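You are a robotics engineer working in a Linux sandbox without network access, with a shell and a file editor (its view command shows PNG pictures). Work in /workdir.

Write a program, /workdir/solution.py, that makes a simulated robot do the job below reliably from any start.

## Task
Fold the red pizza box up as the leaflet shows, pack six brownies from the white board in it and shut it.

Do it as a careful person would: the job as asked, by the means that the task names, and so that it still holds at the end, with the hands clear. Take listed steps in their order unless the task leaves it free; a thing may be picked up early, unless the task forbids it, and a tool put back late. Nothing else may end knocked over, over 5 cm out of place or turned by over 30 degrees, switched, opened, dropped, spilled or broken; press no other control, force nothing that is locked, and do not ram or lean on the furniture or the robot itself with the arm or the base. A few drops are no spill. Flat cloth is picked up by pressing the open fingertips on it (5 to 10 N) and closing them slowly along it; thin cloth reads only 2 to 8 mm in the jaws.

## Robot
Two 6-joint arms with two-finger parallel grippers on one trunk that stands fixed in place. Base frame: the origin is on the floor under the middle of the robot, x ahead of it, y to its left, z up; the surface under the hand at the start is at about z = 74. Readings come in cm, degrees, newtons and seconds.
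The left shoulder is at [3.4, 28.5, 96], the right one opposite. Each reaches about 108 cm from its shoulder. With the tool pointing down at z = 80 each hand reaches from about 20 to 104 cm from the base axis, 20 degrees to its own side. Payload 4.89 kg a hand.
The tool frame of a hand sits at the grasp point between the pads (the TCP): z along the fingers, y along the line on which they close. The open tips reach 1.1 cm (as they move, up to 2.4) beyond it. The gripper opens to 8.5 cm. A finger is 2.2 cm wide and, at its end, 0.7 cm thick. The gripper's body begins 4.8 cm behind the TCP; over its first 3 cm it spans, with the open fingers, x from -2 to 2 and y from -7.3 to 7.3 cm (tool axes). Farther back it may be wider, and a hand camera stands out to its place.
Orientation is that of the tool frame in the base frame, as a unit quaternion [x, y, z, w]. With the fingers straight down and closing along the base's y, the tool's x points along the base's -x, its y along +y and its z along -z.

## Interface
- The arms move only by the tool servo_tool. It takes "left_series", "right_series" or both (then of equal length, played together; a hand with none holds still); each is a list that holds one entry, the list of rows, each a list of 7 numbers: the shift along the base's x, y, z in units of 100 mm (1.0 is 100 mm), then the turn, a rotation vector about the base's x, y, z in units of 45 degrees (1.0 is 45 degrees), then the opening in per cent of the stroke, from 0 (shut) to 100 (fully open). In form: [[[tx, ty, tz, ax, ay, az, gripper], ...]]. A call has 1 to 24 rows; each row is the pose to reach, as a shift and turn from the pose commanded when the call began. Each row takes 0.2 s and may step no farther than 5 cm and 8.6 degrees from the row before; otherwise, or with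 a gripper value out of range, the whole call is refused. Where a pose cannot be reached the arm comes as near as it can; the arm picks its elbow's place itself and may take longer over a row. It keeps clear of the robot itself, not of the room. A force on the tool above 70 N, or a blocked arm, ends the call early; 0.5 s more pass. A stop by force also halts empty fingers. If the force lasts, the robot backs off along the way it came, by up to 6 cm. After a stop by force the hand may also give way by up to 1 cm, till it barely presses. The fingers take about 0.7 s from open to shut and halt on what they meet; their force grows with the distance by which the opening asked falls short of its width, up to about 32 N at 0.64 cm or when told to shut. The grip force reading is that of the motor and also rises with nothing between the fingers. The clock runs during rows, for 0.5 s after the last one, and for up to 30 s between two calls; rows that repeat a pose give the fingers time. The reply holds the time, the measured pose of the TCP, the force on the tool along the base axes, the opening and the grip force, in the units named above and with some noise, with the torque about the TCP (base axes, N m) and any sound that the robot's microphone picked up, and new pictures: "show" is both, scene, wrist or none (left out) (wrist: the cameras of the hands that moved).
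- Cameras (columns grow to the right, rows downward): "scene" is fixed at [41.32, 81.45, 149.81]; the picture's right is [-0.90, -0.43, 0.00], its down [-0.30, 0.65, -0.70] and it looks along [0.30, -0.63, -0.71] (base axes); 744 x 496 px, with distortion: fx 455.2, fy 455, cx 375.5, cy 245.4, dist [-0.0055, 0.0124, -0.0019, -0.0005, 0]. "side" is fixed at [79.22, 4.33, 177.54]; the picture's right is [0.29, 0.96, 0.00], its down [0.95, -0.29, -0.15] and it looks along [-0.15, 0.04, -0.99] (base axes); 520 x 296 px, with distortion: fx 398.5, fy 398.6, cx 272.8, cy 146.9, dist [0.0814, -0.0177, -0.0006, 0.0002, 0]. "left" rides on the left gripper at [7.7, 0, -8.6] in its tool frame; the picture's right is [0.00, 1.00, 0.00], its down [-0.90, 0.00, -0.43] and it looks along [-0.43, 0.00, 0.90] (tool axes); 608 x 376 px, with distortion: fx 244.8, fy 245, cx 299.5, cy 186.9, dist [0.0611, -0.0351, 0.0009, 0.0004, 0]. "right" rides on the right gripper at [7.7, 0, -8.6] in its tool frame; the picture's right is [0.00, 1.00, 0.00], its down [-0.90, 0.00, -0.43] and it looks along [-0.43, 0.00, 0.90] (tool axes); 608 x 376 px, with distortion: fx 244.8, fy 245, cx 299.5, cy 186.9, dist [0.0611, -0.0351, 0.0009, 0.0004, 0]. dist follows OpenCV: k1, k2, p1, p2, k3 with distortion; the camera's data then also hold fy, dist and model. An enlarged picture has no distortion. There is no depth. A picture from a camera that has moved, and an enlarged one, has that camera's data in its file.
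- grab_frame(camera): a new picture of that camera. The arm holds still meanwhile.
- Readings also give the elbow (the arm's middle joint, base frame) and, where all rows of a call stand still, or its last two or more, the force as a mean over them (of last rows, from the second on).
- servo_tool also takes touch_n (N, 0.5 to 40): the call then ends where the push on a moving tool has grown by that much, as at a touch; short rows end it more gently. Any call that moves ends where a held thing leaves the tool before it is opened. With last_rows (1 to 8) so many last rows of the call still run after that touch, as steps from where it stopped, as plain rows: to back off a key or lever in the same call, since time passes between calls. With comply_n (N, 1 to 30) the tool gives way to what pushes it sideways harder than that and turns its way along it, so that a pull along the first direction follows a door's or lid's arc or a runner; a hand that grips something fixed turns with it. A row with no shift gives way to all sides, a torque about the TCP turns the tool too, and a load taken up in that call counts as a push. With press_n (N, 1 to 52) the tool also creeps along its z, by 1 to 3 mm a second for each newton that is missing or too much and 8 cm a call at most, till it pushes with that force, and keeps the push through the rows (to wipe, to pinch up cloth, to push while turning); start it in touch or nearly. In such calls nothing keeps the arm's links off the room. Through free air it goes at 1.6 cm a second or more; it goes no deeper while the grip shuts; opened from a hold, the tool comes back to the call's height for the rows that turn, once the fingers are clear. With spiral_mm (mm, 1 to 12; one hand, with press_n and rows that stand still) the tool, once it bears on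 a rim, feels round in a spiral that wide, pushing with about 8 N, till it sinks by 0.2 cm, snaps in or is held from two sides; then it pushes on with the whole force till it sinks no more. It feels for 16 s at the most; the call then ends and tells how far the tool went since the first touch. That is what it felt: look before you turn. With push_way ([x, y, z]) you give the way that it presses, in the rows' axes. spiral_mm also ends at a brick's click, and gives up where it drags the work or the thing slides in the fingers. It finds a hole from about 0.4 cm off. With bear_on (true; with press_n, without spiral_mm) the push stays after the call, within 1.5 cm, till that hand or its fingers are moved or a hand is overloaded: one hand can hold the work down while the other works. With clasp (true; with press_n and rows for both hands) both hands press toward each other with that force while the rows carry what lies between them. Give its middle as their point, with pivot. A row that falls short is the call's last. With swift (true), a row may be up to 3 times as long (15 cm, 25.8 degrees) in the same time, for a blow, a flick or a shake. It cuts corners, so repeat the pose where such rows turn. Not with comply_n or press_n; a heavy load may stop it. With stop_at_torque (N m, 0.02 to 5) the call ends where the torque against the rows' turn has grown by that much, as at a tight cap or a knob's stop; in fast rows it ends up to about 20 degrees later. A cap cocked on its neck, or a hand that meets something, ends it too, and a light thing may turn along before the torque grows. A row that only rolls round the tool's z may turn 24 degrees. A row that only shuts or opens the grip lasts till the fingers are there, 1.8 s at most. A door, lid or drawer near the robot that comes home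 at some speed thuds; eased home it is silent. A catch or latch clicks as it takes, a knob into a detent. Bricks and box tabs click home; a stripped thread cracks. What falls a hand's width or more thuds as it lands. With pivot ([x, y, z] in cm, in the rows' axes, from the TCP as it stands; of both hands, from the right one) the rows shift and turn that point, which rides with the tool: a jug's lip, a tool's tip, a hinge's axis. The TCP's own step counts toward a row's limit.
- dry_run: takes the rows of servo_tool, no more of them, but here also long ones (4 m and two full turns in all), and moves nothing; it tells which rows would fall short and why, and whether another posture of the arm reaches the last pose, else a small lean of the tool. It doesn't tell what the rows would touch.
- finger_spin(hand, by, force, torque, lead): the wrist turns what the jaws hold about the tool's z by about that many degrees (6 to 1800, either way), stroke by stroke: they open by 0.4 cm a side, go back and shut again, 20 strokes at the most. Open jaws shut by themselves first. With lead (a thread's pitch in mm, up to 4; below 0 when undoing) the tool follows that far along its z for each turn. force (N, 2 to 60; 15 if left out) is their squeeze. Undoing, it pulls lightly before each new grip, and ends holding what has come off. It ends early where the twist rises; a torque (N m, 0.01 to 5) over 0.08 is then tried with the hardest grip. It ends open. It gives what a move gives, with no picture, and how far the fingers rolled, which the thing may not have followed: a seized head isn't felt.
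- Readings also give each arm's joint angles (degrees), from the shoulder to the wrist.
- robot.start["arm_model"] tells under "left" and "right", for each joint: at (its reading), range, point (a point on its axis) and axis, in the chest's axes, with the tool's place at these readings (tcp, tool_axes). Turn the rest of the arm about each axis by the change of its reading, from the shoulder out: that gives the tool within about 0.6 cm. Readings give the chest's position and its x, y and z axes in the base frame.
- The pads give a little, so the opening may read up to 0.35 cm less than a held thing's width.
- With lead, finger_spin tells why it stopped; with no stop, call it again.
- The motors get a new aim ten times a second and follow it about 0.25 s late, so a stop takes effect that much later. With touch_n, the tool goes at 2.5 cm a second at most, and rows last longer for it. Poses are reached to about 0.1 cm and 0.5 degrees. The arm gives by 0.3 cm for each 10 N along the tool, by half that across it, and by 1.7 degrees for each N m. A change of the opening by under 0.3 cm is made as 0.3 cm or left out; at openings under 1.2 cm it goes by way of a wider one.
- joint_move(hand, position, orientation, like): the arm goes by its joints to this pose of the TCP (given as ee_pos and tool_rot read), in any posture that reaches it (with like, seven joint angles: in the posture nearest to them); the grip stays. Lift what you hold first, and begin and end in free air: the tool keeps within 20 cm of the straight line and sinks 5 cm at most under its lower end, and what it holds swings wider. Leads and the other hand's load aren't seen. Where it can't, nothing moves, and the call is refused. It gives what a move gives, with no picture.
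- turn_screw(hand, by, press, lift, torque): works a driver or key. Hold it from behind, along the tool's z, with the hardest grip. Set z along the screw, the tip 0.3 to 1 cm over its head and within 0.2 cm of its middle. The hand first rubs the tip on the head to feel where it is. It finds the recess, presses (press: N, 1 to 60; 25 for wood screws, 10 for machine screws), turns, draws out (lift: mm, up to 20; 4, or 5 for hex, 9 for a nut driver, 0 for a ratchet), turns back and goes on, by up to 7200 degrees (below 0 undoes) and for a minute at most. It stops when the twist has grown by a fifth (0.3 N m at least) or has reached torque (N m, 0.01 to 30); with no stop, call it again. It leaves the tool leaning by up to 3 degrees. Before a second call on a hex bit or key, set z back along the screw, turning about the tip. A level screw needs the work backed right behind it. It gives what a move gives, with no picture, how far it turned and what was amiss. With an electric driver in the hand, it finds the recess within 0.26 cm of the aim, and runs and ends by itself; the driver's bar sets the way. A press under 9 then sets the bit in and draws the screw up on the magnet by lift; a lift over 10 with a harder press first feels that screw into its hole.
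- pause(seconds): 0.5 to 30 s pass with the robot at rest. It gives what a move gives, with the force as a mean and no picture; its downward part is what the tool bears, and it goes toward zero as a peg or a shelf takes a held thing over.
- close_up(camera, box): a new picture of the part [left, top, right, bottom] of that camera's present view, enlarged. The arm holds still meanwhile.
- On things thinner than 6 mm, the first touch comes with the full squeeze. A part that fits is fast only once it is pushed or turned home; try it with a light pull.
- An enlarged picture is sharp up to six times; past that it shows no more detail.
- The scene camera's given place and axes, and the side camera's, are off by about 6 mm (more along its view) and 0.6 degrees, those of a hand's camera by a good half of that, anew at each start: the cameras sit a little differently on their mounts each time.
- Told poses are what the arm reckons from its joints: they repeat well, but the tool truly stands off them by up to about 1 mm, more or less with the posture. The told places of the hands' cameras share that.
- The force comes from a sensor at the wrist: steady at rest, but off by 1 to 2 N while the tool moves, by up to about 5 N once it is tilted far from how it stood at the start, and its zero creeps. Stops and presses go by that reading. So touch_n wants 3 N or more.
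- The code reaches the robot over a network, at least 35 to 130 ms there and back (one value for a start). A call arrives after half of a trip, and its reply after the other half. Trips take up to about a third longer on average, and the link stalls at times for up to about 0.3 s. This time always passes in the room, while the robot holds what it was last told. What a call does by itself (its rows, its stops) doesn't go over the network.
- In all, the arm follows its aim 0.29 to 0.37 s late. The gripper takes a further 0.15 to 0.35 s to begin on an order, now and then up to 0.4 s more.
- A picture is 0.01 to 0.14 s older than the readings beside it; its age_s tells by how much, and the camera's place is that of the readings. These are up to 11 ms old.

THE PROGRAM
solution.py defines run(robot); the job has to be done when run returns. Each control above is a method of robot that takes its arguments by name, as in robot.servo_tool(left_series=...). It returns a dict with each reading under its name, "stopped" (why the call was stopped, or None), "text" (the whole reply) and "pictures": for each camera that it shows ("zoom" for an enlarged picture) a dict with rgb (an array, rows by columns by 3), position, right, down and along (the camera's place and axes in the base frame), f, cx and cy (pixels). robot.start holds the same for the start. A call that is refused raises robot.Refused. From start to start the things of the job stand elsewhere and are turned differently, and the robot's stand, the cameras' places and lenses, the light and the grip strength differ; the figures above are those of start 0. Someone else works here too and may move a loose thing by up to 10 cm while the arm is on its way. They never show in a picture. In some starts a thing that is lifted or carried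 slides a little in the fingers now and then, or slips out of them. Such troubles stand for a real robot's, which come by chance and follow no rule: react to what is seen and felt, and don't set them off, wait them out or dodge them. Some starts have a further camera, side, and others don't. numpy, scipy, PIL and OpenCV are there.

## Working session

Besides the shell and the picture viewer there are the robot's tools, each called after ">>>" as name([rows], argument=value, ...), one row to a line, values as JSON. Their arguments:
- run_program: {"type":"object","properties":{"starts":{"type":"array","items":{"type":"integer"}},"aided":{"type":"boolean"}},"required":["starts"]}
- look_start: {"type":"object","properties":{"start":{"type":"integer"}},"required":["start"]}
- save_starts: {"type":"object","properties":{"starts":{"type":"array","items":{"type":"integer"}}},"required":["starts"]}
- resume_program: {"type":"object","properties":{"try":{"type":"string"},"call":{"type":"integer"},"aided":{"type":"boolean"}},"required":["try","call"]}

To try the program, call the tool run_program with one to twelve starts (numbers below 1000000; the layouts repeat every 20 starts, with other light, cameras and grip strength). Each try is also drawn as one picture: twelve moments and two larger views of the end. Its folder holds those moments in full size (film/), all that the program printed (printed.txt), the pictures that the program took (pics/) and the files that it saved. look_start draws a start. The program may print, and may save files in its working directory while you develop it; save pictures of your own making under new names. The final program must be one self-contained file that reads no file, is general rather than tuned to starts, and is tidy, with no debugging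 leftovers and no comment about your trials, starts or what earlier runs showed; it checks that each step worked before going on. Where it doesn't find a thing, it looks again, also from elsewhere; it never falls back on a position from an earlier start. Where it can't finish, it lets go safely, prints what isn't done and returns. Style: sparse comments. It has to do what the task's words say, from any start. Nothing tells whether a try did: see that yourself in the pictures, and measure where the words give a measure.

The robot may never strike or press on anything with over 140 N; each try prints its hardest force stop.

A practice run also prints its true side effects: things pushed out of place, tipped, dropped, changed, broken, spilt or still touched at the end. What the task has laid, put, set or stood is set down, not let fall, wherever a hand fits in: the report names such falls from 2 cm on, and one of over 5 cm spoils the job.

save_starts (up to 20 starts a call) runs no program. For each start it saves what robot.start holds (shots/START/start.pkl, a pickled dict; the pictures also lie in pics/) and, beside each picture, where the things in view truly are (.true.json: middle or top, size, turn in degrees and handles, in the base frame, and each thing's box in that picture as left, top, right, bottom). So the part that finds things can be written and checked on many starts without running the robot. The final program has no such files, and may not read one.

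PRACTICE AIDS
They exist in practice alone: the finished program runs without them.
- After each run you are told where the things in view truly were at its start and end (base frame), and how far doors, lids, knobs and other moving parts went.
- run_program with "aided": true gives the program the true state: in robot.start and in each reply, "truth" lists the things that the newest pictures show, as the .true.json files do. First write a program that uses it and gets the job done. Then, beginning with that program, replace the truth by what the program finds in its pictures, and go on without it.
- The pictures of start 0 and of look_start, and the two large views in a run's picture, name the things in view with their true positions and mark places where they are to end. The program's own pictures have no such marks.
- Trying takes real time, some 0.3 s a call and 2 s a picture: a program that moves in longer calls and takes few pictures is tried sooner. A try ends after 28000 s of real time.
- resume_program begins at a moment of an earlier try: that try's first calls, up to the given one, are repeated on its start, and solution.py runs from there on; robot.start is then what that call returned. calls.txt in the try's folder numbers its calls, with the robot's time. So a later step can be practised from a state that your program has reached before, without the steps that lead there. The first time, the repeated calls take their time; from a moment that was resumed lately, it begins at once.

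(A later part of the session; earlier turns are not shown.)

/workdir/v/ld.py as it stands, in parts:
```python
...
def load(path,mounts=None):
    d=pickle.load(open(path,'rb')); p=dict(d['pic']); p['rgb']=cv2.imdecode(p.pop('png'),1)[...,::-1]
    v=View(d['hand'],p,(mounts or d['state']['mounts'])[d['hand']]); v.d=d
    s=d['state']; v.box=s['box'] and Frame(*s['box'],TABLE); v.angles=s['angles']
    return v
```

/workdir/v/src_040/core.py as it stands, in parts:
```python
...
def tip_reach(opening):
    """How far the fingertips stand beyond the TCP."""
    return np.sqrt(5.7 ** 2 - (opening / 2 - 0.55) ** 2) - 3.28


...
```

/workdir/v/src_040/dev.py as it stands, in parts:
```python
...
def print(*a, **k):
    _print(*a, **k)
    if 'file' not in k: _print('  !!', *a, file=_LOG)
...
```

```bash
cd /workdir && sed -n 420,775p src/fold.py
```

```text
            return [rolling('left', a, np.interp(a, [90, 150], [4.0, 2.9]), eased=0.3) for a in angles]

        slopes = np.cumsum([self.angles[name] for name in ('front', 'top', 'inner')])
        reach, height = np.array([WALL, 0.65, INNER]) @ np.column_stack([cosd(slopes), sind(slopes)])
        if slopes[2] < 115:
            sweep, handover = np.linspace((reach + 1.4, min(7.2, height - 1.3)), (-1, 7.2), 7), 90
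            over = [rolling('right', a, 3.5, eased=eased) for a, eased in ((50, 0), (60, 0), (70, 0.6), (80, 0.9))]
        else:  # curled over already, so the front wall itself is pushed upright
            sweep, handover, over = np.linspace((WALL * cosd(slopes[0]) + 2, 1.2), (1.25, 3), 7), 120, []
        self.approach('right', finger('right', -3.5, *sweep[0] + [1.6, 0]), 10.5)
        arms.move('right', *[finger('right', -3.5, *point) for point in sweep], *over)
        self.log('roll', 'right')
        self.lift_off('left', 4)
        self.approach('left', rolling('left', 90, 4.0, 2.5, 0.3), 7.5)
        arms.move('left', *rolled(range(90, handover + 1, 10)))
        self.log('taken', 'left')
        self.snap('taken', hinge)
        arms.move('right', arms.shifted('right', (hinge[2] + 8.3 - arms.tip('right')[2]) * Z), finger('right', -6, -1, 9),
                  astride(8, 1.5, 8.5), astride(8, 1.3), astride(8, 0.3))
        arms.move('left', *rolled(np.linspace(handover + 10, 150, 7)))
        self.log('roll', 'left')
        self.snap('roll', hinge)
        arms.move('right', *[astride(opening, 0.3) for opening in np.linspace(7, 1, 14)], *[(*astride(1, 0.2)[:2], 0.0)] * 3)
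        self.log('pinched', 'right')
        p, leaning, _ = pose(hinge + 6 * box.u - 0.5 * out + 6.4 * Z, upright(box.u, out, -15))
        arms.move('left', finger('left', 6, -5, 5), finger('left', 6, -4.5, 8), (p + 1.5 * Z, leaning, 0.0), (p, leaning, 0.0))
        self.log('pinched', 'right')
        self.snap('pinched', hinge)
        if not 0.6 < arms.opening('right') < 2.4:
            raise Failed('the two walls did not come together')
        arms.clicks = 0
        arms.press('right', 25, 6, bear_on=True)
        self.log('bearing', 'right')
        arms.move('left', arms.shifted('left', -1.8 * Z), step=0.45, touch_n=5)
        for _ in range(4):
            arms.press('left', 52, 8)
            self.log('pressed', 'left')
            if arms.clicks >= 2:
                break
        arms.press('left', 45, 4)
        arms.move('left', arms.shifted('left', 4 * Z), finger('left', 3, -12, 10))

    def latch_front(self):
        for _ in range(3):
            try:
                self.roll_inner_wall()
            except Failed as trouble:
                print(f'inner wall: {trouble}')
            if self.arms.clicks:
                self.fixed = LATCHED
                self.angles.update(LATCHED)
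                return
            for hand in HANDS:
                self.lift_off(hand, 11)
            self.angles.update(top=12.0, inner=55.0)
            self.approach('right', self.stance(OVER_FRONT))
            self.look(OVER_FRONT, 'front', 'inner')
            self.hold('left', 6.5, 30, 20, OVER_FRONT)
        raise Failed('the tabs did not click home')

    def fold_lid_flaps(self):
        def wing(sign, attempt):
            box = self.box
            self.fold_flap(f'{SIDES[sign]} wing', box.at(sign * WING_U, 24, CARD / 2), sign * box.u, box.u, WING, 20, 110, 0.5)

        def flap(attempt):
            box = self.box
            self.fold_flap('flap', box.at(0, LID_V + LID_LENGTH, CARD / 2), box.v, box.v, FLAP, 20, 178 + 2 * attempt, 5)

        goal = self.work_place(15.8)
        self.drag('right', goal)
        self.approach('left', self.stance(OVER_LID), 12)
        self.look(OVER_FLOOR)
        self.shift_box('right', goal, OVER_FLOOR)
        self.hold('right', 18, 45, 30, OVER_LID)
        # the wings are left splayed, so that they wedge the lid shut
        for sign in SIDES:
            self.fold(f'{SIDES[sign]} wing', 45, OVER_LID._replace(u=8 * sign, v=29, height=20), lambda attempt: wing(sign, attempt))
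        self.fold('flap', 95, OVER_FLAP, flap)

    # The lid

    def lid_point(self, wall, lid, radius=LID_LENGTH):
        """A point of the lid's middle line, with the back wall and the lid at these angles to the table."""
        return self.box.at(0, END_V + WALL * cosd(wall) + radius * cosd(lid), CARD / 2 + WALL * sind(wall) + radius * sind(lid))

    def outside(self, angle):
        return sind(angle) * self.box.v - cosd(angle) * Z

    def behind_lid(self, angle, radius=None):
        """The left fingertips against the lid's outer face, when it stands at this angle to the table."""
        q = upright(-self.box.u, self.box.v, np.interp(angle, [40, 170], [50, 8]))
        point = self.lid_point(min(angle, 90), angle, radius or np.interp(angle, [20, 85], [16.5, 11]))
        return pose(point + CARD / 2 * self.outside(angle) - q.apply([1.1, 0, 0]), q)

    def beyond_lid(self, angle, height):
        p, q, opening = self.behind_lid(angle)
        return p + 7 * self.box.v + height * Z, q, opening

    def lift_lid(self):
        """Lifts the lid by its flap, so that it stays up far enough for a finger to get under it."""
        arms, box = self.arms, self.box

        def on_flap(a, opening=0.0, depth=1.3):
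            lid = a + min(a / 4, 4)
            along = cosd(lid + 100) * box.v + sind(lid + 100) * Z
            return pose(self.lid_point(a, lid) + depth * along, upright(box.v, -box.v, lid + 10), opening)

        self.approach('left', on_flap(0, 4.0, 5.5), 6)
        arms.move('left', on_flap(0, 4.0), on_flap(0, 2.5), on_flap(0, 1.0), on_flap(0))
        arms.grip('left', 0)
        arms.move('left', *map(on_flap, np.linspace(0, 55, 10)[1:]), *[on_flap(55)] * 15)
        self.log('lid lifted', 'left')
        held = arms.opening('left') > 0.12
        arms.move('left', *map(on_flap, np.linspace(49, 22, 5)), *[on_flap(22, 3.0)] * 4, on_flap(22, 3.0, 7))
        return held

    def raise_lid(self):
        arms = self.arms
        for _ in range(3):
            if self.angles['back'] < 12:
                self.lift_off('right')
                self.hold('right', -3, 22, 35, OVER_FLAP)
                if not self.lift_lid():
                    self.look(OVER_FLAP._replace(height=26), 'back')
                    continue
            arms.move('left', self.beyond_lid(6, 17), self.beyond_lid(6, 1), *map(self.behind_lid, np.linspace(6, 122, 17)))
            self.log('lid up', 'left')
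            arms.wait(6)
            arms.move('left', *map(self.behind_lid, np.linspace(110, 40, 8)), self.beyond_lid(40, 3), self.beyond_lid(25, 22))
            self.lift_off('right')
            self.angles.update(back=39.0, lid=12.0)
            self.look(OVER_FLOOR, 'back')
            if self.angles['back'] >= 28:
                return
        raise Failed('the back wall would not come up')

    def on_wing(self, angle, offset, radius=12.0):
        """A corner of the shut right fingers beside the near wing, `offset` out from its crease."""
        box = self.box
        q = upright(cosd(20) * box.v - sind(20) * box.u, -0.6 * box.u - 0.8 * box.v, 35)
        point = self.lid_point(90, angle, radius) - (WING_U + offset) * box.u - 2.2 * self.outside(angle)
        return pose(point - q.apply([-1.1, -PAD, 0]), q)

    def at_corner(self, angle, inset, twist=29, radius=12.0):
        """One left finger behind the lid, `inset` from its far edge; the twist brings the other round to the far wing."""
        box, opening = self.box, 4.8
        q = turn(cosd(angle) * box.v + sind(angle) * Z, -twist) * self.behind_lid(angle)[1]
        point = self.lid_point(90, angle, radius) + (WING_U - inset) * box.u + CARD / 2 * self.outside(angle)
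        return pose(point - q.apply([1.1, 0, 0]), q, opening, opening / 2)

    def lower_lid(self):
        """Tips the lid forward, squeezes both wings in between the walls and presses it down."""
        arms, behind, corner = self.arms, self.behind_lid, self.at_corner

        def wings(angle, offset):
            radius = np.interp(angle, [115, 140], [12, 12.7])
            return {'left': corner(angle, 4.2 - offset, radius=radius), 'right': self.on_wing(angle, offset, radius)}

        def aside(u, v, height):
            return pose(self.box.at(u, v, height), self.on_wing(112, 0)[1])

        low = min(25, max(6, self.angles['back'] - 12))
        self.close_in(lambda: arms.move('left', self.beyond_lid(low, 17), self.beyond_lid(low, 1)), OVER_FLOOR)
        arms.move('right', aside(-17, -4, 16))
        arms.move('left', *map(behind, np.linspace(low, 100, 14)), behind(106, 12))
        self.log('lid up', 'left')
        arms.move('left', corner(108, 7, 0), corner(110, 2.3, 0), corner(112, 2.3), step=2.5)
        self.snap('cradled', self.lid_point(90, 120, 8))
        arms.move('right', self.on_wing(112, 4), self.on_wing(112, 1.9))
        arms.together(*[wings(112, offset) for offset in (1.4, 0.9, 0.4, -0.1, -0.5, -0.8)])
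        self.log('squeezed', 'left')
        self.log('squeezed', 'right')
        self.snap('squeezed', self.lid_point(90, 120, 8))
        arms.together(*[wings(angle, -0.8) for angle in range(116, 157, 4)])
        self.log('carried', 'left')
        self.log('carried', 'right')
        self.snap('carried', self.lid_point(90, 120, 8))
        arms.together(wings(156, 0.5), wings(156, 1.9))
        arms.move('right', self.on_wing(156, 4, 12.7), aside(-15, -12, 12), aside(-10, -24, 18))
        arms.move('left', corner(150, 2.3, 0, 12.7), corner(150, 7, 0, 13), behind(150, 13.5))
        self.snap('over', self.lid_point(90, 120, 8))
        arms.move('left', *[behind(angle, 13.5) for angle in (156, 160, 163, 166, 169, 172, 176, 180)], touch_n=15)
        self.log('lid down', 'left')
        arms.press('left', 12, 6)
        self.log('pressed', 'left')
        self.snap('pressed', self.lid_point(90, 120, 8))
        arms.wait(3)
        arms.move('left', arms.shifted('left', 3 * Z), step=0.75)

    def shut_lid(self):
        for _ in range(3):
            before = dict(self.angles)
            self.lower_lid()
            self.angles.update(SHUT)
            self.approach('left', self.stance(OVER_TOP), 22)
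            self.arms.wait(3)
            if self.locate(self.view('left'), share=0.75) and self.angles['back'] + self.angles['lid'] > 177:
                return
            self.angles = before
            self.look(OVER_FLOOR, 'back', 'lid')
        raise Failed('the lid does not stay shut')

    # Packing

    def is_packed(self, brownie):
        u, v, _ = self.box.local(brownie.foot)
        return abs(u) < SIDE_U - 1 and abs(v) < END_V - 1

    def take_stock(self):
        """The brownies in the box, and those seen outside it."""
        view = self.look(OVER_FLOOR)
        packed = [b for b in brownies(view, self.box.origin, 11, TABLE + CARD) if self.is_packed(b)]
        waiting = [b for b in brownies(view, self.box.at(4, -20), 26, TABLE + BOARD) if not self.is_packed(b)]
        note('stock', len(packed), len(waiting), [(round(b.score, 2), self.box.local(b.foot)[:2].round(1).tolist()) for b in packed + waiting])
        return packed, waiting

    def find_waiting(self):
        for dx, dy in ((1, 0), (-7, 8), (9, -8), (-7, -8), (9, 8)):
            self.approach('right', pose(self.board + [dx, dy, 20], upright(Y), STROKE))
            view = self.view('right')
            waiting = [b for b in brownies(view, view.eye + 8 * X, 28, TABLE + BOARD) if not self.is_packed(b)]
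            if waiting:
                return waiting
        return []

    def gripping(self, brownie, others):
        """The way to hold the hand over a brownie: closing along the box if that leaves room for the fingers."""
        def room(yaw):
            gaps = []
            for finger in brownie.foot + np.outer((-3.8, 3.8), turn(Z, yaw).apply(Y)):
                u, v, _ = self.box.local(finger)
                gaps.append(abs(max(abs(u) - SIDE_U, abs(v) - 9.7)) - 1.5)
                gaps += [np.linalg.norm((finger - b.foot)[:2]) - 3.3 for b in others if np.linalg.norm(b.foot - brownie.foot) > 2.5]
            return min(0.2, *gaps)

        offset = (brownie.yaw - self.box.yaw + 45) % 90 - 45
        yaw = max(self.box.yaw + offset, self.box.yaw + offset - np.copysign(90, offset), key=room)
        return upright(turn(Z, yaw).apply(Y))

    def in_hand(self):
        """The view, and where the held brownie's foot is from the fingertips, in the tool's axes."""
        view, (_, q), tip = self.view('right'), self.arms.measured('right'), self.arms.tip('right')
        for brownie in brownies(view, tip, 3.5, tip[2] - 0.7, 1.8, 0.8):
            offset = q.inv().apply(brownie.foot - tip)
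            note('in hand', brownie.score, offset)
            if abs(offset[0]) < 2 and abs(offset[1]) < 0.8:
                return view, offset
        raise Failed('the brownie is not in the hand')

    def pick(self, brownie, others):
        arms = self.arms
        for _ in range(3):
            above = pose(np.append(brownie.foot[:2], TABLE + 7), self.gripping(brownie, others), WIDE)
            self.approach('right', above)
            view = self.view('right')
            level = TABLE + (CARD if self.is_packed(brownie) else BOARD)
            near = brownies(view, brownie.foot, 13, level)
            if not near:
                raise Failed('the brownie is gone')
            before, brownie = brownie, min(near, key=lambda b: np.linalg.norm(b.foot - brownie.foot))
            note('over', brownie.score, brownie.foot, brownie.foot - before.foot, brownie.yaw)
            if np.linalg.norm((brownie.foot - before.foot)[:2]) < 2:
                break
        foot = np.append(brownie.foot[:2], level)
        p, q, _ = pose(foot + 0.5 * Z, self.gripping(brownie, others), SQUEEZE)
        arms.move('right', (p + 3.2 * Z, q, WIDE), (p, q, WIDE), (p, q, 5.0), step=3)
        arms.grip('right', SQUEEZE)
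        self.log('brownie', 'right')

    def carry(self, slot):
        """Takes the gripped brownie just clear of the front wall and sets it down at a place in the box."""
        arms = self.arms

        def holding(foot, offset, q=None):
            q = upright(self.box.v) if q is None else q
            return pose(foot - q.apply(offset), q, SQUEEZE)

        clear, (p, q, _) = TABLE + 5.8, arms.aim['right']
        arms.carrying = True
        arms.move('right', (p + 2.2 * Z, q, SQUEEZE), step=1.5)
        _, offset = self.in_hand()
        arms.move('right', holding(np.append((arms.tip('right') + q.apply(offset))[:2], clear), offset, q),
                  holding(self.box.at(*slot, 5.8), offset), step=3)
        for _ in range(3):
            before, (view, offset) = self.box, self.in_hand()
            if not self.locate(view, share=0.45) or self.box.apart(before) < 1.2:
                break
            arms.move('right', holding(self.box.at(*slot, 5.8), offset), step=3)
        arms.move('right', *[holding(self.box.at(*slot, CARD + up), offset) for up in (3.5, 1, 0.4, 0.05)], step=3)
        arms.carrying = False
        self.log('set', 'right')
        arms.grip('right', 5.6)
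        arms.move('right', arms.shifted('right', 6.5 * Z), step=3)

    def pack(self):
        def blocks(brownie, slot):
            half = BROWNIE / 2 * (abs(cosd(brownie.yaw - self.box.yaw)) + abs(sind(brownie.yaw - self.box.yaw)))
            return (np.abs(self.box.local(brownie.foot)[:2] - slot) < half + np.array([2.3, 3.4])).all()

        for _ in range(14):
            packed, waiting = self.take_stock()
            if len(packed) >= 6:
                return
            strays = [b for b in packed if sum(blocks(b, slot) for slot in SLOTS) > 1]
            waiting = strays or waiting or self.find_waiting()
            if not waiting:
                continue
            brownie = min(waiting, key=lambda b: np.linalg.norm(b.foot - self.box.origin))
            free = [slot for slot in SLOTS if not any(blocks(b, slot) for b in packed if b is not brownie)]
            if not free:
                raise Failed('no free place in the box')
            try:
                self.pick(brownie, packed + waiting)
                self.carry(free[0])
            except Failed as trouble:
                print(f'brownie: {trouble}')
                self.unhand()
        raise Failed(f'only {len(packed)} brownies are in the box')

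    def unhand(self):
        """Opens the right hand, having set down what may still be in it."""
        arms = self.arms
        if arms.carrying:
            arms.carrying = False
            arms.move('right', arms.shifted('right', (TABLE + 3.7 - arms.tip('right')[2]) * Z), step=0.6, touch_n=3)
            arms.grip('right', WIDE)
        self.lift_off('right')

    def stand_back(self):
        self.unhand()
        for hand in HANDS:
            self.lift_off(hand, 18)


def run(robot):
    job = Job(robot)
    stages = [('finding the box', job.survey), ('measuring it', job.calibrate), ('side walls', job.fold_walls),
              ('ears', job.fold_ears), ('front wall', job.raise_front), ('inner wall and tabs', job.latch_front),
              ('wings and flap of the lid', job.fold_lid_flaps), ('back wall', job.raise_lid),
              ('packing six brownies', job.pack), ('shutting the lid', job.shut_lid)]
    try:
        while stages:
            stages[0][1]()
            stages.pop(0)
        print('The box is folded, packed with six brownies and shut.')
    except (Failed, robot.Refused) as trouble:
        print(f"Stopped: {trouble}. Not done: {', '.join(name for name, _ in stages)}.")
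    try:
        job.stand_back()
    except (Failed, robot.Refused) as trouble:
        print(f'The hands could not be drawn clear: {trouble}')
```

```bash
cd /workdir && cat src/see.py src/dev.py src/m3.py src/p1.py v/ed.py v/ld.py
```

```text
TABLE = 74.0
SIDE_U, END_V, EAR_V, WALL = 9.65, 10.15, 9.82, 4.8
TOP_V, INNER_V, INNER = 14.95, 15.6, 4.75
LID_V, LID_LENGTH, WING_U, WING, FLAP = 14.95, 19.35, 9.25, 3.95, 4.0
BROWNIE, BROWNIE_TOP, BROWNIE_HEIGHT, NUT, BOARD = 4.5, 4.28, 2.5, 0.3, 1.0


def blank():
    """The flat box as convex panels: name, parent, a point of the crease, the way out from it, outline."""
    def across(half0, v0, half1, v1):
        return [(-half0, v0), (half0, v0), (half1, v1), (-half1, v1)]

    lid_end = LID_V + LID_LENGTH
    panels = [('floor', None, (0, 0), (1, 0), across(SIDE_U, -END_V, SIDE_U, END_V)),
              ('front', 'floor', (0, -END_V), (0, -1), across(9.8, -END_V, 9.8, -TOP_V)),
              ('top', 'front', (0, -TOP_V), (0, -1), across(9.35, -TOP_V, 9.35, -INNER_V)),
              ('inner', 'top', (0, -INNER_V), (0, -1), across(9.35, -INNER_V, 9.1, -INNER_V - INNER)),
              ('back', 'floor', (0, END_V), (0, 1), across(SIDE_U, END_V, SIDE_U, LID_V)),
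              ('lid', 'back', (0, LID_V), (0, 1), across(WING_U, LID_V, WING_U, lid_end)),
              ('flap', 'lid', (0, lid_end), (0, 1), across(8.75, lid_end, 7.6, lid_end + FLAP))]
    for side, s in (('near', -1), ('far', 1)):
        def mirrored(*points):
            return [(s * u, v) for u, v in points]

        rim = SIDE_U + WALL
        panels += [
            (f'{side} wall', 'floor', (s * SIDE_U, 0), (s, 0), mirrored((SIDE_U, -EAR_V), (rim, -EAR_V), (rim, EAR_V), (SIDE_U, EAR_V))),
            (f'{side} front ear', f'{side} wall', (0, -EAR_V), (0, -1), mirrored((9.95, -EAR_V), (14.3, -EAR_V), (14.3, -13.85), (13.3, -15.85), (9.95, -15.85))),
            (f'{side} back ear', f'{side} wall', (0, EAR_V), (0, 1), mirrored((9.95, EAR_V), (14.3, EAR_V), (14.3, 13.35), (13.3, 15.35), (9.95, 15.35))),
            (f'{side} wing', 'lid', (s * WING_U, 0), (s, 0), mirrored((WING_U, 15.5), (10.7, 16.2), (12, 17.7), (13.2, 20), (13.2, 32.1), (WING_U, 33.6))),
            (f'{side} tab', 'inner', (0, -20.35), (0, -1), mirrored((3.7, -20.35), (7, -20.35), (6.8, -20.65), (3.9, -20.65)))]
    return panels


class Panel:
    def __init__(self, name, parent, crease, out, outline, creases):
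        self.name, self.parent, self.crease = name, parent, np.array([*crease, CARD / 2])
        self.axis = np.cross([*out, 0], Z)
        corners = np.array([(*c, 0) for c in outline], float)
        planes, cut, points, tangents = [(0, 0, 1, CARD), (0, 0, -1, 0)], [False, False], [], []
        for a, b in zip(corners, np.roll(corners, -1, 0)):
            length = np.linalg.norm(b - a)
            normal = np.cross(b - a, Z) / length
            normal *= np.sign(normal @ (a - corners.mean(0)))
            planes.append((*normal, normal @ a))
            cut.append(not any(np.abs((np.array([a, b])[:, :2] - at) @ way).max() < 0.01 for at, way in creases))
            count = int(length / 0.9)
            for height in (0, CARD):
                points += [a + (b - a) * (k + 0.5) / count + height * Z for k in range(count)]
                tangents += [(b - a) / length] * count
        self.planes, self.cut = np.array(planes, float), np.array(cut)
        self.points, self.tangents = np.array(points), np.array(tangents)


PANELS = [Panel(*panel, [(np.array(p[2]), p[3]) for p in blank() if p[1] and panel[0] in p[:2]]) for panel in blank()]
CREASES = [panel.name for panel in PANELS[1:] if 'tab' not in panel.name]


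def unfold(box, angles):
    """Each panel's rotation and offset from the flat blank to the room."""
    places = {}
    for panel in PANELS:
        if panel.parent is None:
            places[panel.name] = np.column_stack([box.u, box.v, Z]), box.origin
            continue
        rotation, offset = places[panel.parent]
        fold = cv2.Rodrigues(panel.axis * np.radians(angles.get(panel.name, 0.0)))[0]
        places[panel.name] = rotation @ fold, offset + rotation @ (panel.crease - fold @ panel.crease)
    return places


def cast(places, eye, rays):
    """For each ray: how far away it meets the card, and whether that is a red face rather than a cut edge."""
    depth, red = np.full(len(rays), np.inf), np.zeros(len(rays), bool)
    for panel in PANELS:
        rotation, offset = places[panel.name]
        normals = panel.planes[:, :3] @ rotation.T
        slope = rays @ normals.T + 1e-9
        reach = (panel.planes[:, 3] + normals @ (offset - eye)) / slope
        entries = np.where(slope < 0, reach, -np.inf)
        entry = entries.max(1)
        hit = (entry > 0) & (entry < np.where(slope > 0, reach, np.inf).min(1)) & (entry < depth)
        depth[hit], red[hit] = entry[hit], ~panel.cut[entries[hit].argmax(1)]
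    return depth, red


class View:
    """A hand camera's picture. `mount` is how the camera sits off its told place: shift (cm) and turn (degrees)."""

    def __init__(self, hand, picture, mount):
        self.hand, self.picture = hand, picture
        self.rgb = cv2.GaussianBlur(picture['rgb'].astype(np.float32), (0, 0), 0.7)
        r, g, b = self.rgb.transpose(2, 0, 1)
        self.redness = r - 2 * g + b
        self.red = (self.redness > 14) & ((r + 8) * (b + 8) > 1.4 * (g + 8) ** 2)
        self.dark = (self.rgb.max(2) < 75) & ~self.red
        self.remount(mount)

    def remount(self, mount):
        axes = np.array([self.picture[key] for key in ('right', 'down', 'along')], float)
        self.eye = self.picture['position'] + mount[:3] @ axes
        self.axes = cv2.Rodrigues(np.radians(mount[3:]))[0] @ axes

    def project(self, points):
        picture, seen = self.picture, (points - self.eye) @ self.axes.T
        x, y = (seen[..., k] / np.maximum(seen[..., 2], 1e-3) for k in (0, 1))
        k1, k2, p1, p2, k3 = picture.get('dist', np.zeros(5))
        r2 = np.minimum(x * x + y * y, 2.4)
        gain = 1 + r2 * (k1 + r2 * (k2 + r2 * k3))
        x, y = x * gain + 2 * p1 * x * y + p2 * (r2 + 2 * x * x), y * gain + p1 * (r2 + 2 * y * y) + 2 * p2 * x * y
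        return np.stack([picture['cx'] + picture['f'] * x, picture['cy'] + picture.get('fy', picture['f']) * y], -1)

    def on_level(self, pixel, z):
        picture = self.picture
        lens = np.array([[picture['f'], 0, picture['cx']], [0, picture.get('fy', picture['f']), picture['cy']], [0, 0, 1]])
        plain = cv2.undistortPoints(np.array([[pixel]], float), lens, np.array(picture.get('dist', np.zeros(5)), float))
        ray = np.append(plain.ravel(), 1) @ self.axes
        return self.eye + ray * (z - self.eye[2]) / ray[2]

    def sample(self, image, pixels):
        """The image at these pixels (rows by columns by 2); not a number outside it."""
        pixels = np.clip(pixels, -9, 9999).astype(np.float32)
        return cv2.remap(image.astype(np.float32), pixels[..., 0], pixels[..., 1], cv2.INTER_LINEAR, borderValue=[np.nan] * 3)

    def outline(self, places, names):
        """The model's points where red should end: panel, flat point, pixel and the way out of the red."""
        chosen = [(k, panel) for k, panel in enumerate(PANELS) if panel.name in names]
        owner = np.concatenate([np.full(len(panel.points), k) for k, panel in chosen])
        flat = np.concatenate([panel.points for _, panel in chosen])
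        points = placed(places, owner, flat)
        tangents = placed(places, owner, flat + np.concatenate([panel.tangents for _, panel in chosen])) - points
        rays = points - self.eye
        step = np.cross(rays, tangents)
        step *= (np.linalg.norm(rays, axis=1) / np.linalg.norm(step, axis=1) / self.picture['f'])[:, None]
        (depth0, red0), (depth1, red1) = (cast(places, self.eye, rays + s * step) for s in (-0.4, 0.4))
        beyond0, beyond1 = (cast(places, self.eye, rays + s * step)[1] for s in (-1.8, 1.8))
        keep = (red0 != red1) & (red0 == beyond0) & (red1 == beyond1) & (np.abs(np.minimum(depth0, depth1) - 1) < 0.02)
        pixels = self.project(points)
        along = self.project(points + 0.05 * tangents) - pixels
        outward = along[:, ::-1] * [1, -1] / (np.linalg.norm(along, axis=1, keepdims=True) + 1e-9)
        outward *= (np.sign((outward * (self.project(points + step) - pixels)).sum(1)) * np.where(red0, 1, -1))[:, None]
        keep &= ((pixels > 4) & (pixels < np.array(self.red.shape[::-1]) - 5)).all(1)
        return owner[keep], flat[keep], pixels[keep], outward[keep]

    def red_ends(self, pixels, outward, span):
        """How far along each way the red really ends, within `span` pixels; not a number where it doesn't."""
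        if not len(pixels):
            return np.zeros(0)
        ways = np.arange(-span - 2.5, span + 2.6, 0.5)
        profile = self.sample(self.redness, pixels[:, None] + ways[:, None] * outward[:, None])
        inside, outside = profile[:, :-8], profile[:, 8:]
        drop = profile[:, 2:-6] - profile[:, 6:-2]
        ways, before, after, here = ways[5:-5], drop[:, :-2], drop[:, 2:], drop[:, 1:-1]
        ends = (here >= before) & (here > after) & (inside > 22)[:, 1:-1] & (outside < 0.65 * inside)[:, 1:-1]
        best = np.where(ends, np.abs(ways), np.inf).argmin(1)
        pick = np.arange(len(pixels)), best
        with np.errstate(all='ignore'):
            fine = 0.25 * (after[pick] - before[pick]) / (2 * here[pick] - before[pick] - after[pick])
        return np.where(ends.any(1), ways[best] + fine, np.nan)


def placed(places, owner, flat):
    rotations, offsets = (np.array([places[panel.name][k] for panel in PANELS]) for k in (0, 1))
    return np.einsum('nij,nj->ni', rotations[owner], flat) + offsets[owner]


def family(crease):
    """A crease's panel and all that hang on it."""
    return [crease] + [name for panel in PANELS if panel.parent == crease for name in family(panel.name)]


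Match = namedtuple('Match', 'agreeing expected box angles mounts doubt')


def fit(views, box, angles, names=(), hands=(), ignored=(), spans=(14, 7, 3.5, 2)):
    """Moves the box, the named creases and these hands' camera mounts till the outline lies on that of the red."""
    start = np.array([*box.origin[:2], box.yaw, *(angles[name] for name in names), *np.zeros(6 * len(hands))])
    spread = np.array([3, 3, 10, *[8] * len(names), *[0.4, 0.4, 0.4, 0.5, 0.5, 0.5] * len(hands)])
    panels = [panel.name for panel in PANELS if panel.name not in ignored]

    def state(x):
        moved = dict(zip(hands, x[3 + len(names):].reshape(-1, 6)))
        for view in views if moved else ():
            view.remount(moved[view.hand])
        return Frame(*x[:3], TABLE), {**angles, **dict(zip(names, x[3:]))}, moved

    def misses(x):
        places = unfold(*state(x)[:2])
        return np.concatenate([((view.project(placed(places, owner, flat)) - ends) * outward).sum(1)
                               for view, (owner, flat, ends, outward) in zip(views, matches)])

    x = start.copy()
    for span in spans:
        places, matches, expected = unfold(*state(x)[:2]), [], 0
        for view in views:
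            owner, flat, pixels, outward = view.outline(places, panels)
            way = view.red_ends(pixels, outward, span)
            found = np.isfinite(way)
            matches.append((owner[found], flat[found], (pixels + way[:, None] * outward)[found], outward[found]))
            expected += len(owner)
        miss = misses(x)
        slopes = np.column_stack([(misses(x + 0.01 * step) - miss) / 0.01 for step in np.eye(len(x))])
        change = np.zeros(len(x))
        for scale in np.geomspace(span, max(span / 6, 0.5), 6):
            weights = 0.3 / (scale ** 2 + (miss + slopes @ change) ** 2)
            firmness = slopes.T @ (slopes * weights[:, None]) + np.diag(spread ** -2.0)
            change = -np.linalg.solve(firmness, slopes.T @ (weights * miss) + (x - start) / spread ** 2)
        x = x + change
    doubt = np.sqrt(np.diag(np.linalg.inv(firmness))[:3]) @ [1, 1, 0.25]
    return Match((np.abs(misses(x)) < 1.3).sum(), expected, *state(x), doubt)


def table_grid(centre, half, pitch):
    ticks = np.arange(-half, half + pitch / 2, pitch)
    return np.stack([*np.meshgrid(centre[0] + ticks, centre[1] + ticks, indexing='ij'), np.full((len(ticks),) * 2, TABLE + CARD)], -1)


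def silhouette(view, box, angles, grid):
    depth, _ = cast(unfold(box, angles), view.eye, grid.reshape(-1, 3) - view.eye)
    return np.isfinite(depth).reshape(grid.shape[:2]).astype(np.float32)


def hidden(view, box, angles):
    """The points of the flat lid that something else hides."""
    grid = table_grid(box.at(0, 27), 20, 0.25)
    inside = cv2.erode(silhouette(view, box, angles, grid), np.ones((5, 5), np.uint8)) > 0
    other = np.nan_to_num(view.sample((view.redness < 14) & ~view.dark, view.project(grid)))
    other = cv2.morphologyEx(other, cv2.MORPH_OPEN, np.ones((4, 4), np.uint8)) > 0.9
    return grid[inside & other & ((grid - box.origin) @ box.v > LID_V + 3)]


def search(view, box, angles, reach, turns):
    """The place within `reach` of the expected one where the box's silhouette best covers the red."""
    pitch, half = 0.6, 48
    shape = silhouette(view, box, angles, table_grid(box.origin, half, pitch))
    shape = 2 * shape - cv2.dilate(shape, np.ones((9, 9), np.uint8))
    wide = table_grid(box.origin, half + reach, pitch)
    seen = np.nan_to_num(view.sample(np.where(view.red, 1, np.where(view.dark, 0, -1)), view.project(wide)))
    best = []
    for yaw in turns:
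        turned = cv2.warpAffine(shape, cv2.getRotationMatrix2D(((len(shape) - 1) / 2,) * 2, float(yaw), 1), shape.shape)
        _, score, _, (column, row) = cv2.minMaxLoc(cv2.matchTemplate(seen, turned, cv2.TM_CCORR))
        best.append((score, *(box.origin[:2] + np.array([row, column]) * pitch - reach), box.yaw + yaw))
    return Frame(*max(best)[1:], TABLE)


def scan(view, box, angles, crease):
    """The angle at which a crease's panels best match the picture."""
    def score(angle):
        _, _, pixels, outward = view.outline(unfold(box, {**angles, crease: angle}), family(crease))
        way = view.red_ends(pixels, outward, 3)
        return np.where(np.isfinite(way), np.exp(-way ** 2 / 4), -0.3).sum()

    return float(max(range(0, 121, 4), key=score))


def table_edge(views):
    """The x at which the grey floor gives way to the wooden top, or None."""
    xs, rise = np.arange(15, 70, 0.25), 0
    for view in views:
        ys = view.eye[1] + np.arange(-36, 36, 0.5)
        pixels = view.project(np.stack([*np.meshgrid(xs, ys, indexing='ij'), np.full((len(xs), len(ys)), TABLE)], -1))
        r, _, b = view.sample(np.where((view.red | view.dark)[..., None], np.nan, view.rgb), pixels).transpose(2, 0, 1)
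        warmth = (r - b) / (r + b + 20)
        # from in front of the edge, the table's frame shows too
        rise = rise + np.nansum(np.clip((warmth[4:] - warmth[:-4]) / 0.08, -1, 1), 1) * (xs[2:-2] < view.eye[0] + 5)
    rise = np.convolve(rise, [0.25, 0.5, 0.25], 'same')
    note('rise', rise.max(), np.sort(rise[abs(np.arange(len(rise)) - rise.argmax()) > 6])[-1])
    return xs[2 + rise.argmax()] if rise.max() > 120 else None


Brownie = namedtuple('Brownie', 'score foot yaw')


def nuts(view, centre, half, level):
    """Pixels of the nuts on those brownies that stand at about this level."""
    pitch = 0.15
    grid = table_grid(centre, half, pitch)
    grid[..., 2] = level + BROWNIE_HEIGHT + NUT
    pixels = view.project(grid)
    rgb = np.nan_to_num(view.sample(view.rgb, pixels), nan=255)
    middle, patch = cv2.GaussianBlur(rgb, (0, 0), 0.22 / pitch), cv2.GaussianBlur(rgb, (0, 0), 0.2 / pitch)
    ring = np.array([np.roll(patch, np.rint(1.35 / pitch * np.array([cosd(a), sind(a)])).astype(int), (0, 1)) for a in range(0, 360, 30)])
    contrast = (middle[..., :2].sum(-1) + 10) / (ring[..., :2].sum(-1).max(0) + 10)
    (r, g, b), crust = middle.transpose(2, 0, 1), np.median(ring, 0)
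    found = (contrast > 1.12) & (r + g > 2.2 * b) & (r > 0.9 * g) & (g > 0.65 * r) & (crust[..., 0] > crust[..., 1]) & (crust[..., 1] > 0.5 * crust[..., 0])
    count, labels = cv2.connectedComponents(found.astype(np.uint8))
    return [np.average(pixels[labels == k], 0, contrast[labels == k] - 1.1) for k in range(1, count)]


def brownie_at(view, nut, level, below, above):
    """Fits a square top round a nut; its size tells the height of the foot, within so much of a level."""
    pitch, top = 0.05, view.on_level(nut, level + BROWNIE_HEIGHT)
    height = view.eye[2] - top[2]
    yaws, ways = np.arange(-45, 45, 1.5), np.arange(1.1, 3.6, pitch)
    outs = np.array([turn(Z, yaw).apply([X, Y, -X, -Y]) for yaw in yaws])[:, :, None, None]
    points = top + outs * ways[:, None, None] + np.cross(Z, outs) * np.linspace(-1.5, 1.5, 11)[:, None]
    shade = view.sample(np.log(view.rgb + 25), view.project(points).reshape(len(yaws) * 4, -1, 2)).reshape(points.shape)
    gap = max(2, round(1.2 * height / view.picture['f'] / pitch))
    unlike = np.linalg.norm(shade - np.nanmedian(shade[:, :, :10], (0, 1, 2, 3)), axis=-1)
    unlike = unlike ** 2 / (unlike ** 2 + 0.4 ** 2)
    step = np.nan_to_num(unlike[:, :, 2 * gap:] - unlike[:, :, :-2 * gap]).mean(-1)
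    ways, best = ways[gap:-gap], []
    for total in range(2 * len(ways) - 1):
        size = 2 * ways[0] + total * pitch
        rise = height * (1 - BROWNIE_TOP / size)
        slack = height * pitch / size
        if -below - slack <= rise <= above + slack:
            first = np.arange(max(0, total - len(ways) + 1), min(len(ways), total + 1))
            pairs = step[:, :2][..., first] + step[:, 2:][..., total - first]
            k = pairs.max(-1).sum(-1).argmax()
            middle = top + (ways[first[pairs[k].argmax(-1)]] - size / 2) @ outs[k, :2, 0, 0]
            foot = middle + (view.eye - middle) * rise / height - BROWNIE_HEIGHT * Z
            best.append((pairs[k].max(-1).sum() / 4, total, foot, yaws[k]))
    score, _, foot, yaw = max(best)
    return Brownie(score, foot, yaw)


def brownies(view, centre, half, level, below=0.0, above=0.0):
    """The brownies seen within `half` of a point, the clearest first."""
    found = []
    candidates = [brownie_at(view, nut, level, below, above) for nut in nuts(view, centre, half, level)]
    for brownie in sorted(candidates, key=lambda b: -b.score):
        if brownie.score > 0.3 and all(np.linalg.norm((brownie.foot - other.foot)[:2]) > 3 for other in found):
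            found.append(brownie)
    return found


import os, pickle, time, traceback
np.set_printoptions(precision=2, suppress=True, linewidth=200)
_LOG = open('log.txt', 'w', buffering=1)
START = int(re.search(r'start(\d+)', os.getcwd()).group(1))
_NAMES = {'left side': 'near wall', 'right side': 'far wall', 'left front ear': 'near front ear', 'right front ear': 'far front ear', 'left back ear': 'near back ear', 'right back ear': 'far back ear', 'front wall': 'front', 'wall top': 'top', 'inner wall': 'inner', 'back wall': 'back', 'lid': 'lid', 'left lid wing': 'near wing', 'right lid wing': 'far wing', 'lid flap': 'flap'}
def _abbr(n): return ''.join(w[0] for w in n.split()).upper() + ('g' if 'wing' in n else '') if ' ' in n else n
def note(*a): print('   ', *[np.round(x, 2) if isinstance(x, (float, np.ndarray)) else x for x in a], file=_LOG)
_print = print
def print(*a, **k):
    _print(*a, **k)
    if 'file' not in k: _print('  !!', *a, file=_LOG)
def _proj(c, P):
    d = np.asarray(P, float) - c['position']; z = max(d @ c['along'], 1e-3)
    return c['cx'] + c['f'] * (d @ c['right']) / z, c['cy'] + c['f'] * (d @ c['down']) / z
def _true(truth):
    T = {t['name']: t for t in truth or []}
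    return T.get('red pizza box'), {_NAMES[k[14:]]: t['now'] for k, t in T.items() if k.startswith('red') and k[14:] in _NAMES and 'now' in t}
_Job = Job
class Job(_Job):
    snaps, cam, half, nview = True, 'scene', 17, 0
    def log(self, tag, hand):
        a = self.arms; b = self.box; r = a.reading; M = np.column_stack([b.u, b.v, Z])
        extra = [l[:100] for l in r['text'].split('\n')[1:] if 'heard' in l]
        print(f"{r['time']:.0f} {tag} {hand[0]} tip={b.local(a.tip(hand))} F={np.round(a.force(hand) @ M,1)} op={a.opening(hand)} gf={r[hand+'_finger_force']} oF={np.round(a.force(HANDS[hand=='left']) @ M,0)}", (r['stopped'] or '')[:60], *extra, file=_LOG)
    def view(self, hand):
        r = self.robot.grab_frame(camera=hand); p = r['pictures'][hand]; self.nview += 1
        v = View(hand, p, self.mounts[hand]); v.truth, v.n = r.get('truth'), self.nview
        q = dict(p); q['png'] = cv2.imencode('.png', q.pop('rgb')[..., ::-1])[1]
        state = dict(box=self.box and (*self.box.origin[:2], self.box.yaw), angles=self.angles, fixed=self.fixed, mounts=self.mounts, edge=self.edge, board=self.board, board_reach=self.board_reach, holder=self.holder)
        pickle.dump(dict(hand=hand, pic=q, truth=v.truth, state=state, time=self.arms.reading['time'], aim={h: (a[0], a[1].as_quat(), a[2]) for h, a in self.arms.aim.items()}), open(f'view{self.nview:03d}.pkl', 'wb'))
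        return v
    def compare(self, view, m, creases):
        b, ta = _true(view.truth)
        err = '' if b is None else f"err={m.box.origin[:2] - b['centre'][:2]} {m.box.yaw - b['yaw']:.1f}"
        ang = ' '.join(f"{_abbr(n)}={m.angles[n]:.0f}/{ta.get(n, float('nan')):.0f}" for n in CREASES if n in creases or abs(m.angles[n] - ta.get(n, m.angles[n])) > 5)
        print(f"{self.arms.reading['time']:.0f} look#{view.n} {view.hand[0]} {m.box.origin[:2]} {m.box.yaw:.1f} q={m.agreeing}/{m.expected}={m.agreeing / max(1, m.expected):.2f} d={m.doubt:.2f} {err} {ang}", file=_LOG)
    def snap(self, tag, P):
        if not self.snaps: return
        if not hasattr(self, 'cams'): self.cams = self.robot.start.get('pictures', {}).get(self.cam) or self.robot.grab_frame(camera=self.cam)['pictures'][self.cam]; self.nsnap = 0
        c = self.cams; u, v = _proj(c, P); w = self.half * c['f'] / np.linalg.norm(P - c['position'])
        H, W = c['rgb'].shape[:2]; h = w * H / W; u = np.clip(u, w, W - w); v = np.clip(v, h, H - h)
        r = self.robot.close_up(camera=self.cam, box=[int(max(0, u - w)), int(max(0, v - h)), int(min(W, u + w)), int(min(H, v + h))])
        self.nsnap += 1
        cv2.imwrite(f"s{self.nsnap:02d}_{tag.replace(' ', '_')}.jpg", r['pictures']['zoom']['rgb'][..., ::-1])
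        b, ta = _true(r.get('truth'))
        print(f"    [{self.nsnap}] {tag}:", ' '.join(f'{_abbr(n)}={a:.0f}' for n, a in ta.items() if n not in self.fixed), b and (b['centre'], b['yaw'], b['tilt']), file=_LOG)
    def stand_back(self):
        super().stand_back()
        if self.box: self.snap('end', self.box.at(0, 0, 3))

def resumed(robot, path):
    if 'left_ee_pos' not in robot.start:
        robot.start.update({k: v for k, v in robot.pause(seconds=0.5).items() if k != 'pictures'})
    job = Job(robot); d = pickle.load(open(path, 'rb')); s = d['state']
    job.__dict__.update(s); job.box = Frame(*s['box'], TABLE)
    for h in HANDS: job.arms.aim[h] = (*job.arms.aim[h][:2], d['aim'][h][2])
    return job
_run = run
def run(robot):
    try: (globals().get('main') or _run)(robot)
    except Exception: print(traceback.format_exc()); raise

_Job2 = Job
class Job(_Job2):
    aborted = False
    def log(self, tag, hand):
        super().log(tag, hand)
        if START == 11 and tag == 'pinched' and self.angles['front'] > 20 and not self.aborted:
            self.aborted = True
            raise Failed('test abort')
    def peek(self):
        b = self.box
        self.approach('left', pose(b.at(8, 30, 5), upright(b.v, -b.u, 30), STROKE)); self.view('left')
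    def bare_lid(self):
        if START not in (0, 13, 20, 33): return super().bare_lid()
        arms = self.arms
        note('hidden', len(hidden(self.look(OVER_LID._replace(u=5)), self.box, self.angles)))
        b = self.box; q = upright(b.v)
        self.peek()
        if START in (0, 13):
            for v in (25.5, 28, 30.5, 33):
                self.approach('left', pose(b.at(7.5, v, 0.48), q), 2)
                for u in (12.5, 14, 15.5):
                    arms.move('left', pose(b.at(u, v, 0.48), q), step=1); self.log('comb', 'left')
                arms.move('left', pose(b.at(9, v, 1.5), q))
        elif START == 20:
            self.approach('left', pose(b.at(7.5, 30, 0.48), q, 5.5), 2)
            for u in (12.5, 14, 15.5, 17):
                arms.move('left', pose(b.at(u, 30, 0.48), q, 5.5), step=1); self.log('wide', 'left')
            self.view('left')
            arms.move('left', pose(b.at(9, 30, 1.5), q, 5.5))
        else:
            self.approach('left', pose(b.at(7.5, 30.5, 0.48), q, 3.5), 2)
            arms.move('left', pose(b.at(14, 30.5, 0.48), q, 3.5), step=1); self.log('strip', 'left')
            p, q0, o = arms.aim['right']; c = b.at(0, -3.5, 0)
            rows = [(c + turn(Z, a).apply(p - c), turn(Z, a) * q0, o) for a in np.linspace(1, 10, 10)]
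            arms.play({'right': rows}, press_n=42, bear_on=True, push_way=[0, 0, -1])
            self.log('twisted', 'right'); self.log('strip', 'left'); self.view('left')
            arms.move('left', pose(b.at(9, 30.5, 1.5), q, 3.5))
        self.peek()
        note('hidden', len(hidden(self.look(OVER_LID._replace(u=5)), self.box, self.angles)))

def main(robot):
    job = Job(robot); arms = job.arms
    def dry(hand, poses):
        p0, q0, _ = arms.aim[hand]
        rows = [[*map(float, (p - p0) / 10), *map(float, (q * q0.inv()).as_rotvec(degrees=True) / 45), 0.0] for p, q, _ in poses]
        return robot.dry_run(**{hand + '_series': [rows]})
    arms.move('right', (np.array([55, -30, 100.]), upright(Y), STROKE))
    first = True
    for name, closing in (('+U', X), ('-U', -X), ('+V', Y)):
        for lean in (-15, 0, 15):
            for y in (14, 24, 34, 44, 54):
                q = upright(closing, -X, lean)
                poses = [pose([x, y, 76.5], q) for x in np.arange(43, 19.5, -1)]
                r = dry('left', poses)
                t = r['text']
                if first: note(t); note(list(r.keys())); first = False
                note(name, lean, y, t.replace('\n', ' | ')[:260])
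class F:
    def __init__(s,p): s.p='/workdir/src/'+p; s.s=open(s.p).read()
    def rep(s,a,b,n=1):
        assert s.s.count(a)==n,(s.s.count(a),a)
        s.s=s.s.replace(a,b); return s
    def between(s,a,b,new):
        i=s.s.index(a); j=s.s.index(b,i) if b else len(s.s); s.s=s.s[:i]+new+s.s[j:]; return s
    def save(s): open(s.p,'w').write(s.s)
import pickle,cv2,numpy as np,glob,sys
G={"note":lambda *a:print("   ",*a)}
exec(open('/workdir/src/core.py').read()+open('/workdir/src/see.py').read()+open('/workdir/src/fold.py').read(),G)
globals().update({k:v for k,v in G.items() if not k.startswith('__')})
np.set_printoptions(precision=2,suppress=True,linewidth=200)
def load(path,mounts=None):
    d=pickle.load(open(path,'rb')); p=dict(d['pic']); p['rgb']=cv2.imdecode(p.pop('png'),1)[...,::-1]
    v=View(d['hand'],p,(mounts or d['state']['mounts'])[d['hand']]); v.d=d
    s=d['state']; v.box=s['box'] and Frame(*s['box'],TABLE); v.angles=s['angles']
    return v
```

```bash
cd /workdir/v && cat > ih.py <<'E'
from ld import *
import pickle
out=[]
for st in (0,13,20,18,1,8,12,7):
    for p in sorted(glob.glob(f'../runs/041_start{st}/view*.pkl')):
        d=pickle.load(open(p,'rb'))
        if d['hand']=='right' and abs(d['aim']['right'][2]-4.1)<0.01:
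            out.append(p)
print(len(out))
pickle.dump(out,open('ih_list.pkl','wb'))
import collections
print(collections.Counter(p.split('/')[2] for p in out))
d=pickle.load(open(out[0],'rb'))
for t in d['truth']: print(t)
E
python3 ih.py; ls ../runs | tail -20; df -h /workdir | tail -1
```

```text
153
Counter({'041_start0': 28, '041_start8': 28, '041_start20': 22, '041_start12': 18, '041_start13': 15, '041_start1': 15, '041_start7': 15, '041_start18': 12})
{'name': 'red pizza box', 'centre': [62.2, 9.7, 74.1], 'size': [19.3, 20.3, 0.3], 'yaw': -1.0, 'tilt': 0, 'foot_top_z': [74.0, 74.3]}
{'name': 'brownie', 'centre': [74.1, -17.9, 76.2], 'size': [4.5, 4.5, 2.5], 'yaw': 95.0, 'tilt': 0, 'foot_top_z': [75.0, 77.5]}
{'name': 'red pizza box inside', 'top': [62.2, 9.9, 74.3], 'size': [16.6, 16.6], 'yaw': -1.0}
{'name': 'brownie', 'centre': [66.2, -19.2, 76.2], 'size': [4.5, 4.5, 2.5], 'yaw': 104.0, 'tilt': 0, 'foot_top_z': [75.0, 77.5]}
{'name': 'brownie', 'centre': [72.7, -10.0, 76.2], 'size': [4.5, 4.5, 2.5], 'yaw': 102.0, 'tilt': 0, 'foot_top_z': [75.0, 77.5]}
{'name': 'brownie', 'centre': [58.3, -20.6, 76.2], 'size': [4.5, 4.5, 2.5], 'yaw': 94.0, 'tilt': 0, 'foot_top_z': [75.0, 77.5]}
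{'name': 'brownie', 'centre': [64.8, -11.2, 78.4], 'size': [4.5, 4.5, 2.5], 'yaw': 101.0, 'tilt': 0, 'foot_top_z': [77.1, 79.6]}
{'name': 'brownie', 'centre': [56.9, -12.7, 76.2], 'size': [4.5, 4.5, 2.5], 'yaw': 97.0, 'tilt': 0, 'foot_top_z': [75.0, 77.5]}
{'name': 'white board', 'centre': [65.5, -15.3, 74.5], 'size': [17.0, 25.0, 1.0], 'yaw': -81.0, 'tilt': 0, 'foot_top_z': [74.0, 75.0]}
{'name': 'red pizza box wall top', 'centre': [62.1, -0.1, 78.9], 'moves': 'turns', 'axis': [-1.0, 0.01, 0.0], 'pivot': [62.1, -0.5, 78.9], 'now': 92.6, 'shut_open': [90.0, 0.0]}
{'name': 'red pizza box front wall', 'centre': [62.1, -0.4, 76.6], 'moves': 'turns', 'axis': [-1.0, 0.01, 0.0], 'pivot': [62.1, -0.4, 74.2], 'now': 89.4, 'shut_open': [90.0, 0.0]}
{'name': 'red pizza box right front ear', 'centre': [68.9, -0.2, 76.6], 'handles': [[66.6, -0.2, 76.2]], 'moves': 'turns', 'axis': [-0.01, 0.0, -1.0], 'pivot': [71.8, -0.2, 76.6], 'now': 89.6, 'shut_open': [90.0, 0.0]}
{'name': 'red pizza box inner wall', 'centre': [62.1, 0.3, 76.6], 'handles': [[62.1, 0.3, 75.0]], 'moves': 'turns', 'axis': [-1.0, 0.01, 0.0], 'pivot': [62.1, 0.2, 78.9], 'now': 86.6, 'shut_open': [90.0, 0.0]}
{'name': 'red pizza box left front ear', 'centre': [55.4, 0.0, 76.6], 'handles': [[57.7, -0.1, 75.6]], 'moves': 'turns', 'axis': [-0.01, 0.0, 1.0], 'pivot': [52.5, 0.0, 76.6], 'now': 89.6, 'shut_open': [90.0, 0.0]}
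{'name': 'red pizza box lid flap', 'centre': [62.5, 33.7, 93.3], 'handles': [[62.5, 32.7, 93.9]], 'moves': 'turns', 'axis': [1.0, -0.01, 0.0], 'pivot': [62.6, 35.5, 92.4], 'now': 100.3, 'shut_open': [90.0, 0.0]}
{'name': 'red pizza box right side', 'centre': [71.9, 9.6, 76.6], 'moves': 'turns', 'axis': [-0.01, -1.0, 0.0], 'pivot': [71.9, 9.6, 74.1], 'now': 89.5, 'shut_open': [90.0, 0.0]}
038_start18
039_start18
040_start0
040_start1
040_start11
040_start13
040_start14
040_start18
041_start0
041_start1
041_start11
041_start12
041_start13
041_start14
041_start18
041_start2
041_start20
041_start33
041_start7
041_start8
/dev/vda        252G  3.2G   78G   4% /
```

```bash
cd /workdir/v && cat > ih2.py <<'E'
from ld import *
import pickle
L=pickle.load(open('ih_list.pkl','rb'))
ims=[];rows=[]
seen={}
for p in L:
    v=load(p); d=v.d
    P,q,o=d['aim']['right']; q=Rotation.from_quat(q)
    tip=P+q.apply([0,0,tip_reach(o)])
    bs=[t for t in d['truth'] if t['name']=='brownie']
    b=min(bs,key=lambda t:np.linalg.norm(np.array(t['centre'])-tip)) if bs else None
    if b is None: off=np.full(3,np.nan)
    else: off=q.inv().apply(np.array([*b['centre'][:2],b['foot_top_z'][0]])-tip)
    st=p.split('/')[2][9:]
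    rows.append((p,off))
    seen[st]=seen.get(st,0)+1
    if seen[st] in (1,2,5,6):
        im=v.picture['rgb'][130:376,190:410][...,::-1].copy()
        cv2.putText(im,f'{st} {p[-7:-4]} {off.round(1)}',(2,12),0,0.38,(255,255,255),1)
        ims.append(im)
pickle.dump(rows,open('ih_rows.pkl','wb'))
offs=np.array([o for _,o in rows]); print(np.nanpercentile(offs,[0,5,25,50,75,95,100],axis=0))
for p,o in rows:
    if not np.all(np.abs(o-[0,0,0.5])<0.5): print(p,o)
while len(ims)%8: ims.append(np.zeros_like(ims[0]))
cv2.imwrite('ih.png',np.vstack([np.hstack(ims[i:i+8]) for i in range(0,len(ims),8)]))
E
python3 ih2.py
```

```text
[[-0.45 -0.1   0.4 ]
 [-0.31 -0.07  0.5 ]
 [-0.2  -0.03  0.5 ]
 [-0.12 -0.    0.53]
 [ 0.03  0.05  0.6 ]
 [ 0.1   0.11  0.62]
 [ 0.17  7.25  2.8 ]]
../runs/041_start1/view053.pkl [ 0.06 -0.    2.7 ]
../runs/041_start12/view036.pkl [-0.26  0.04  2.7 ]
../runs/041_start12/view039.pkl [-0.22 -0.03  2.7 ]
../runs/041_start7/view055.pkl [-0.38  7.25  2.8 ]
```

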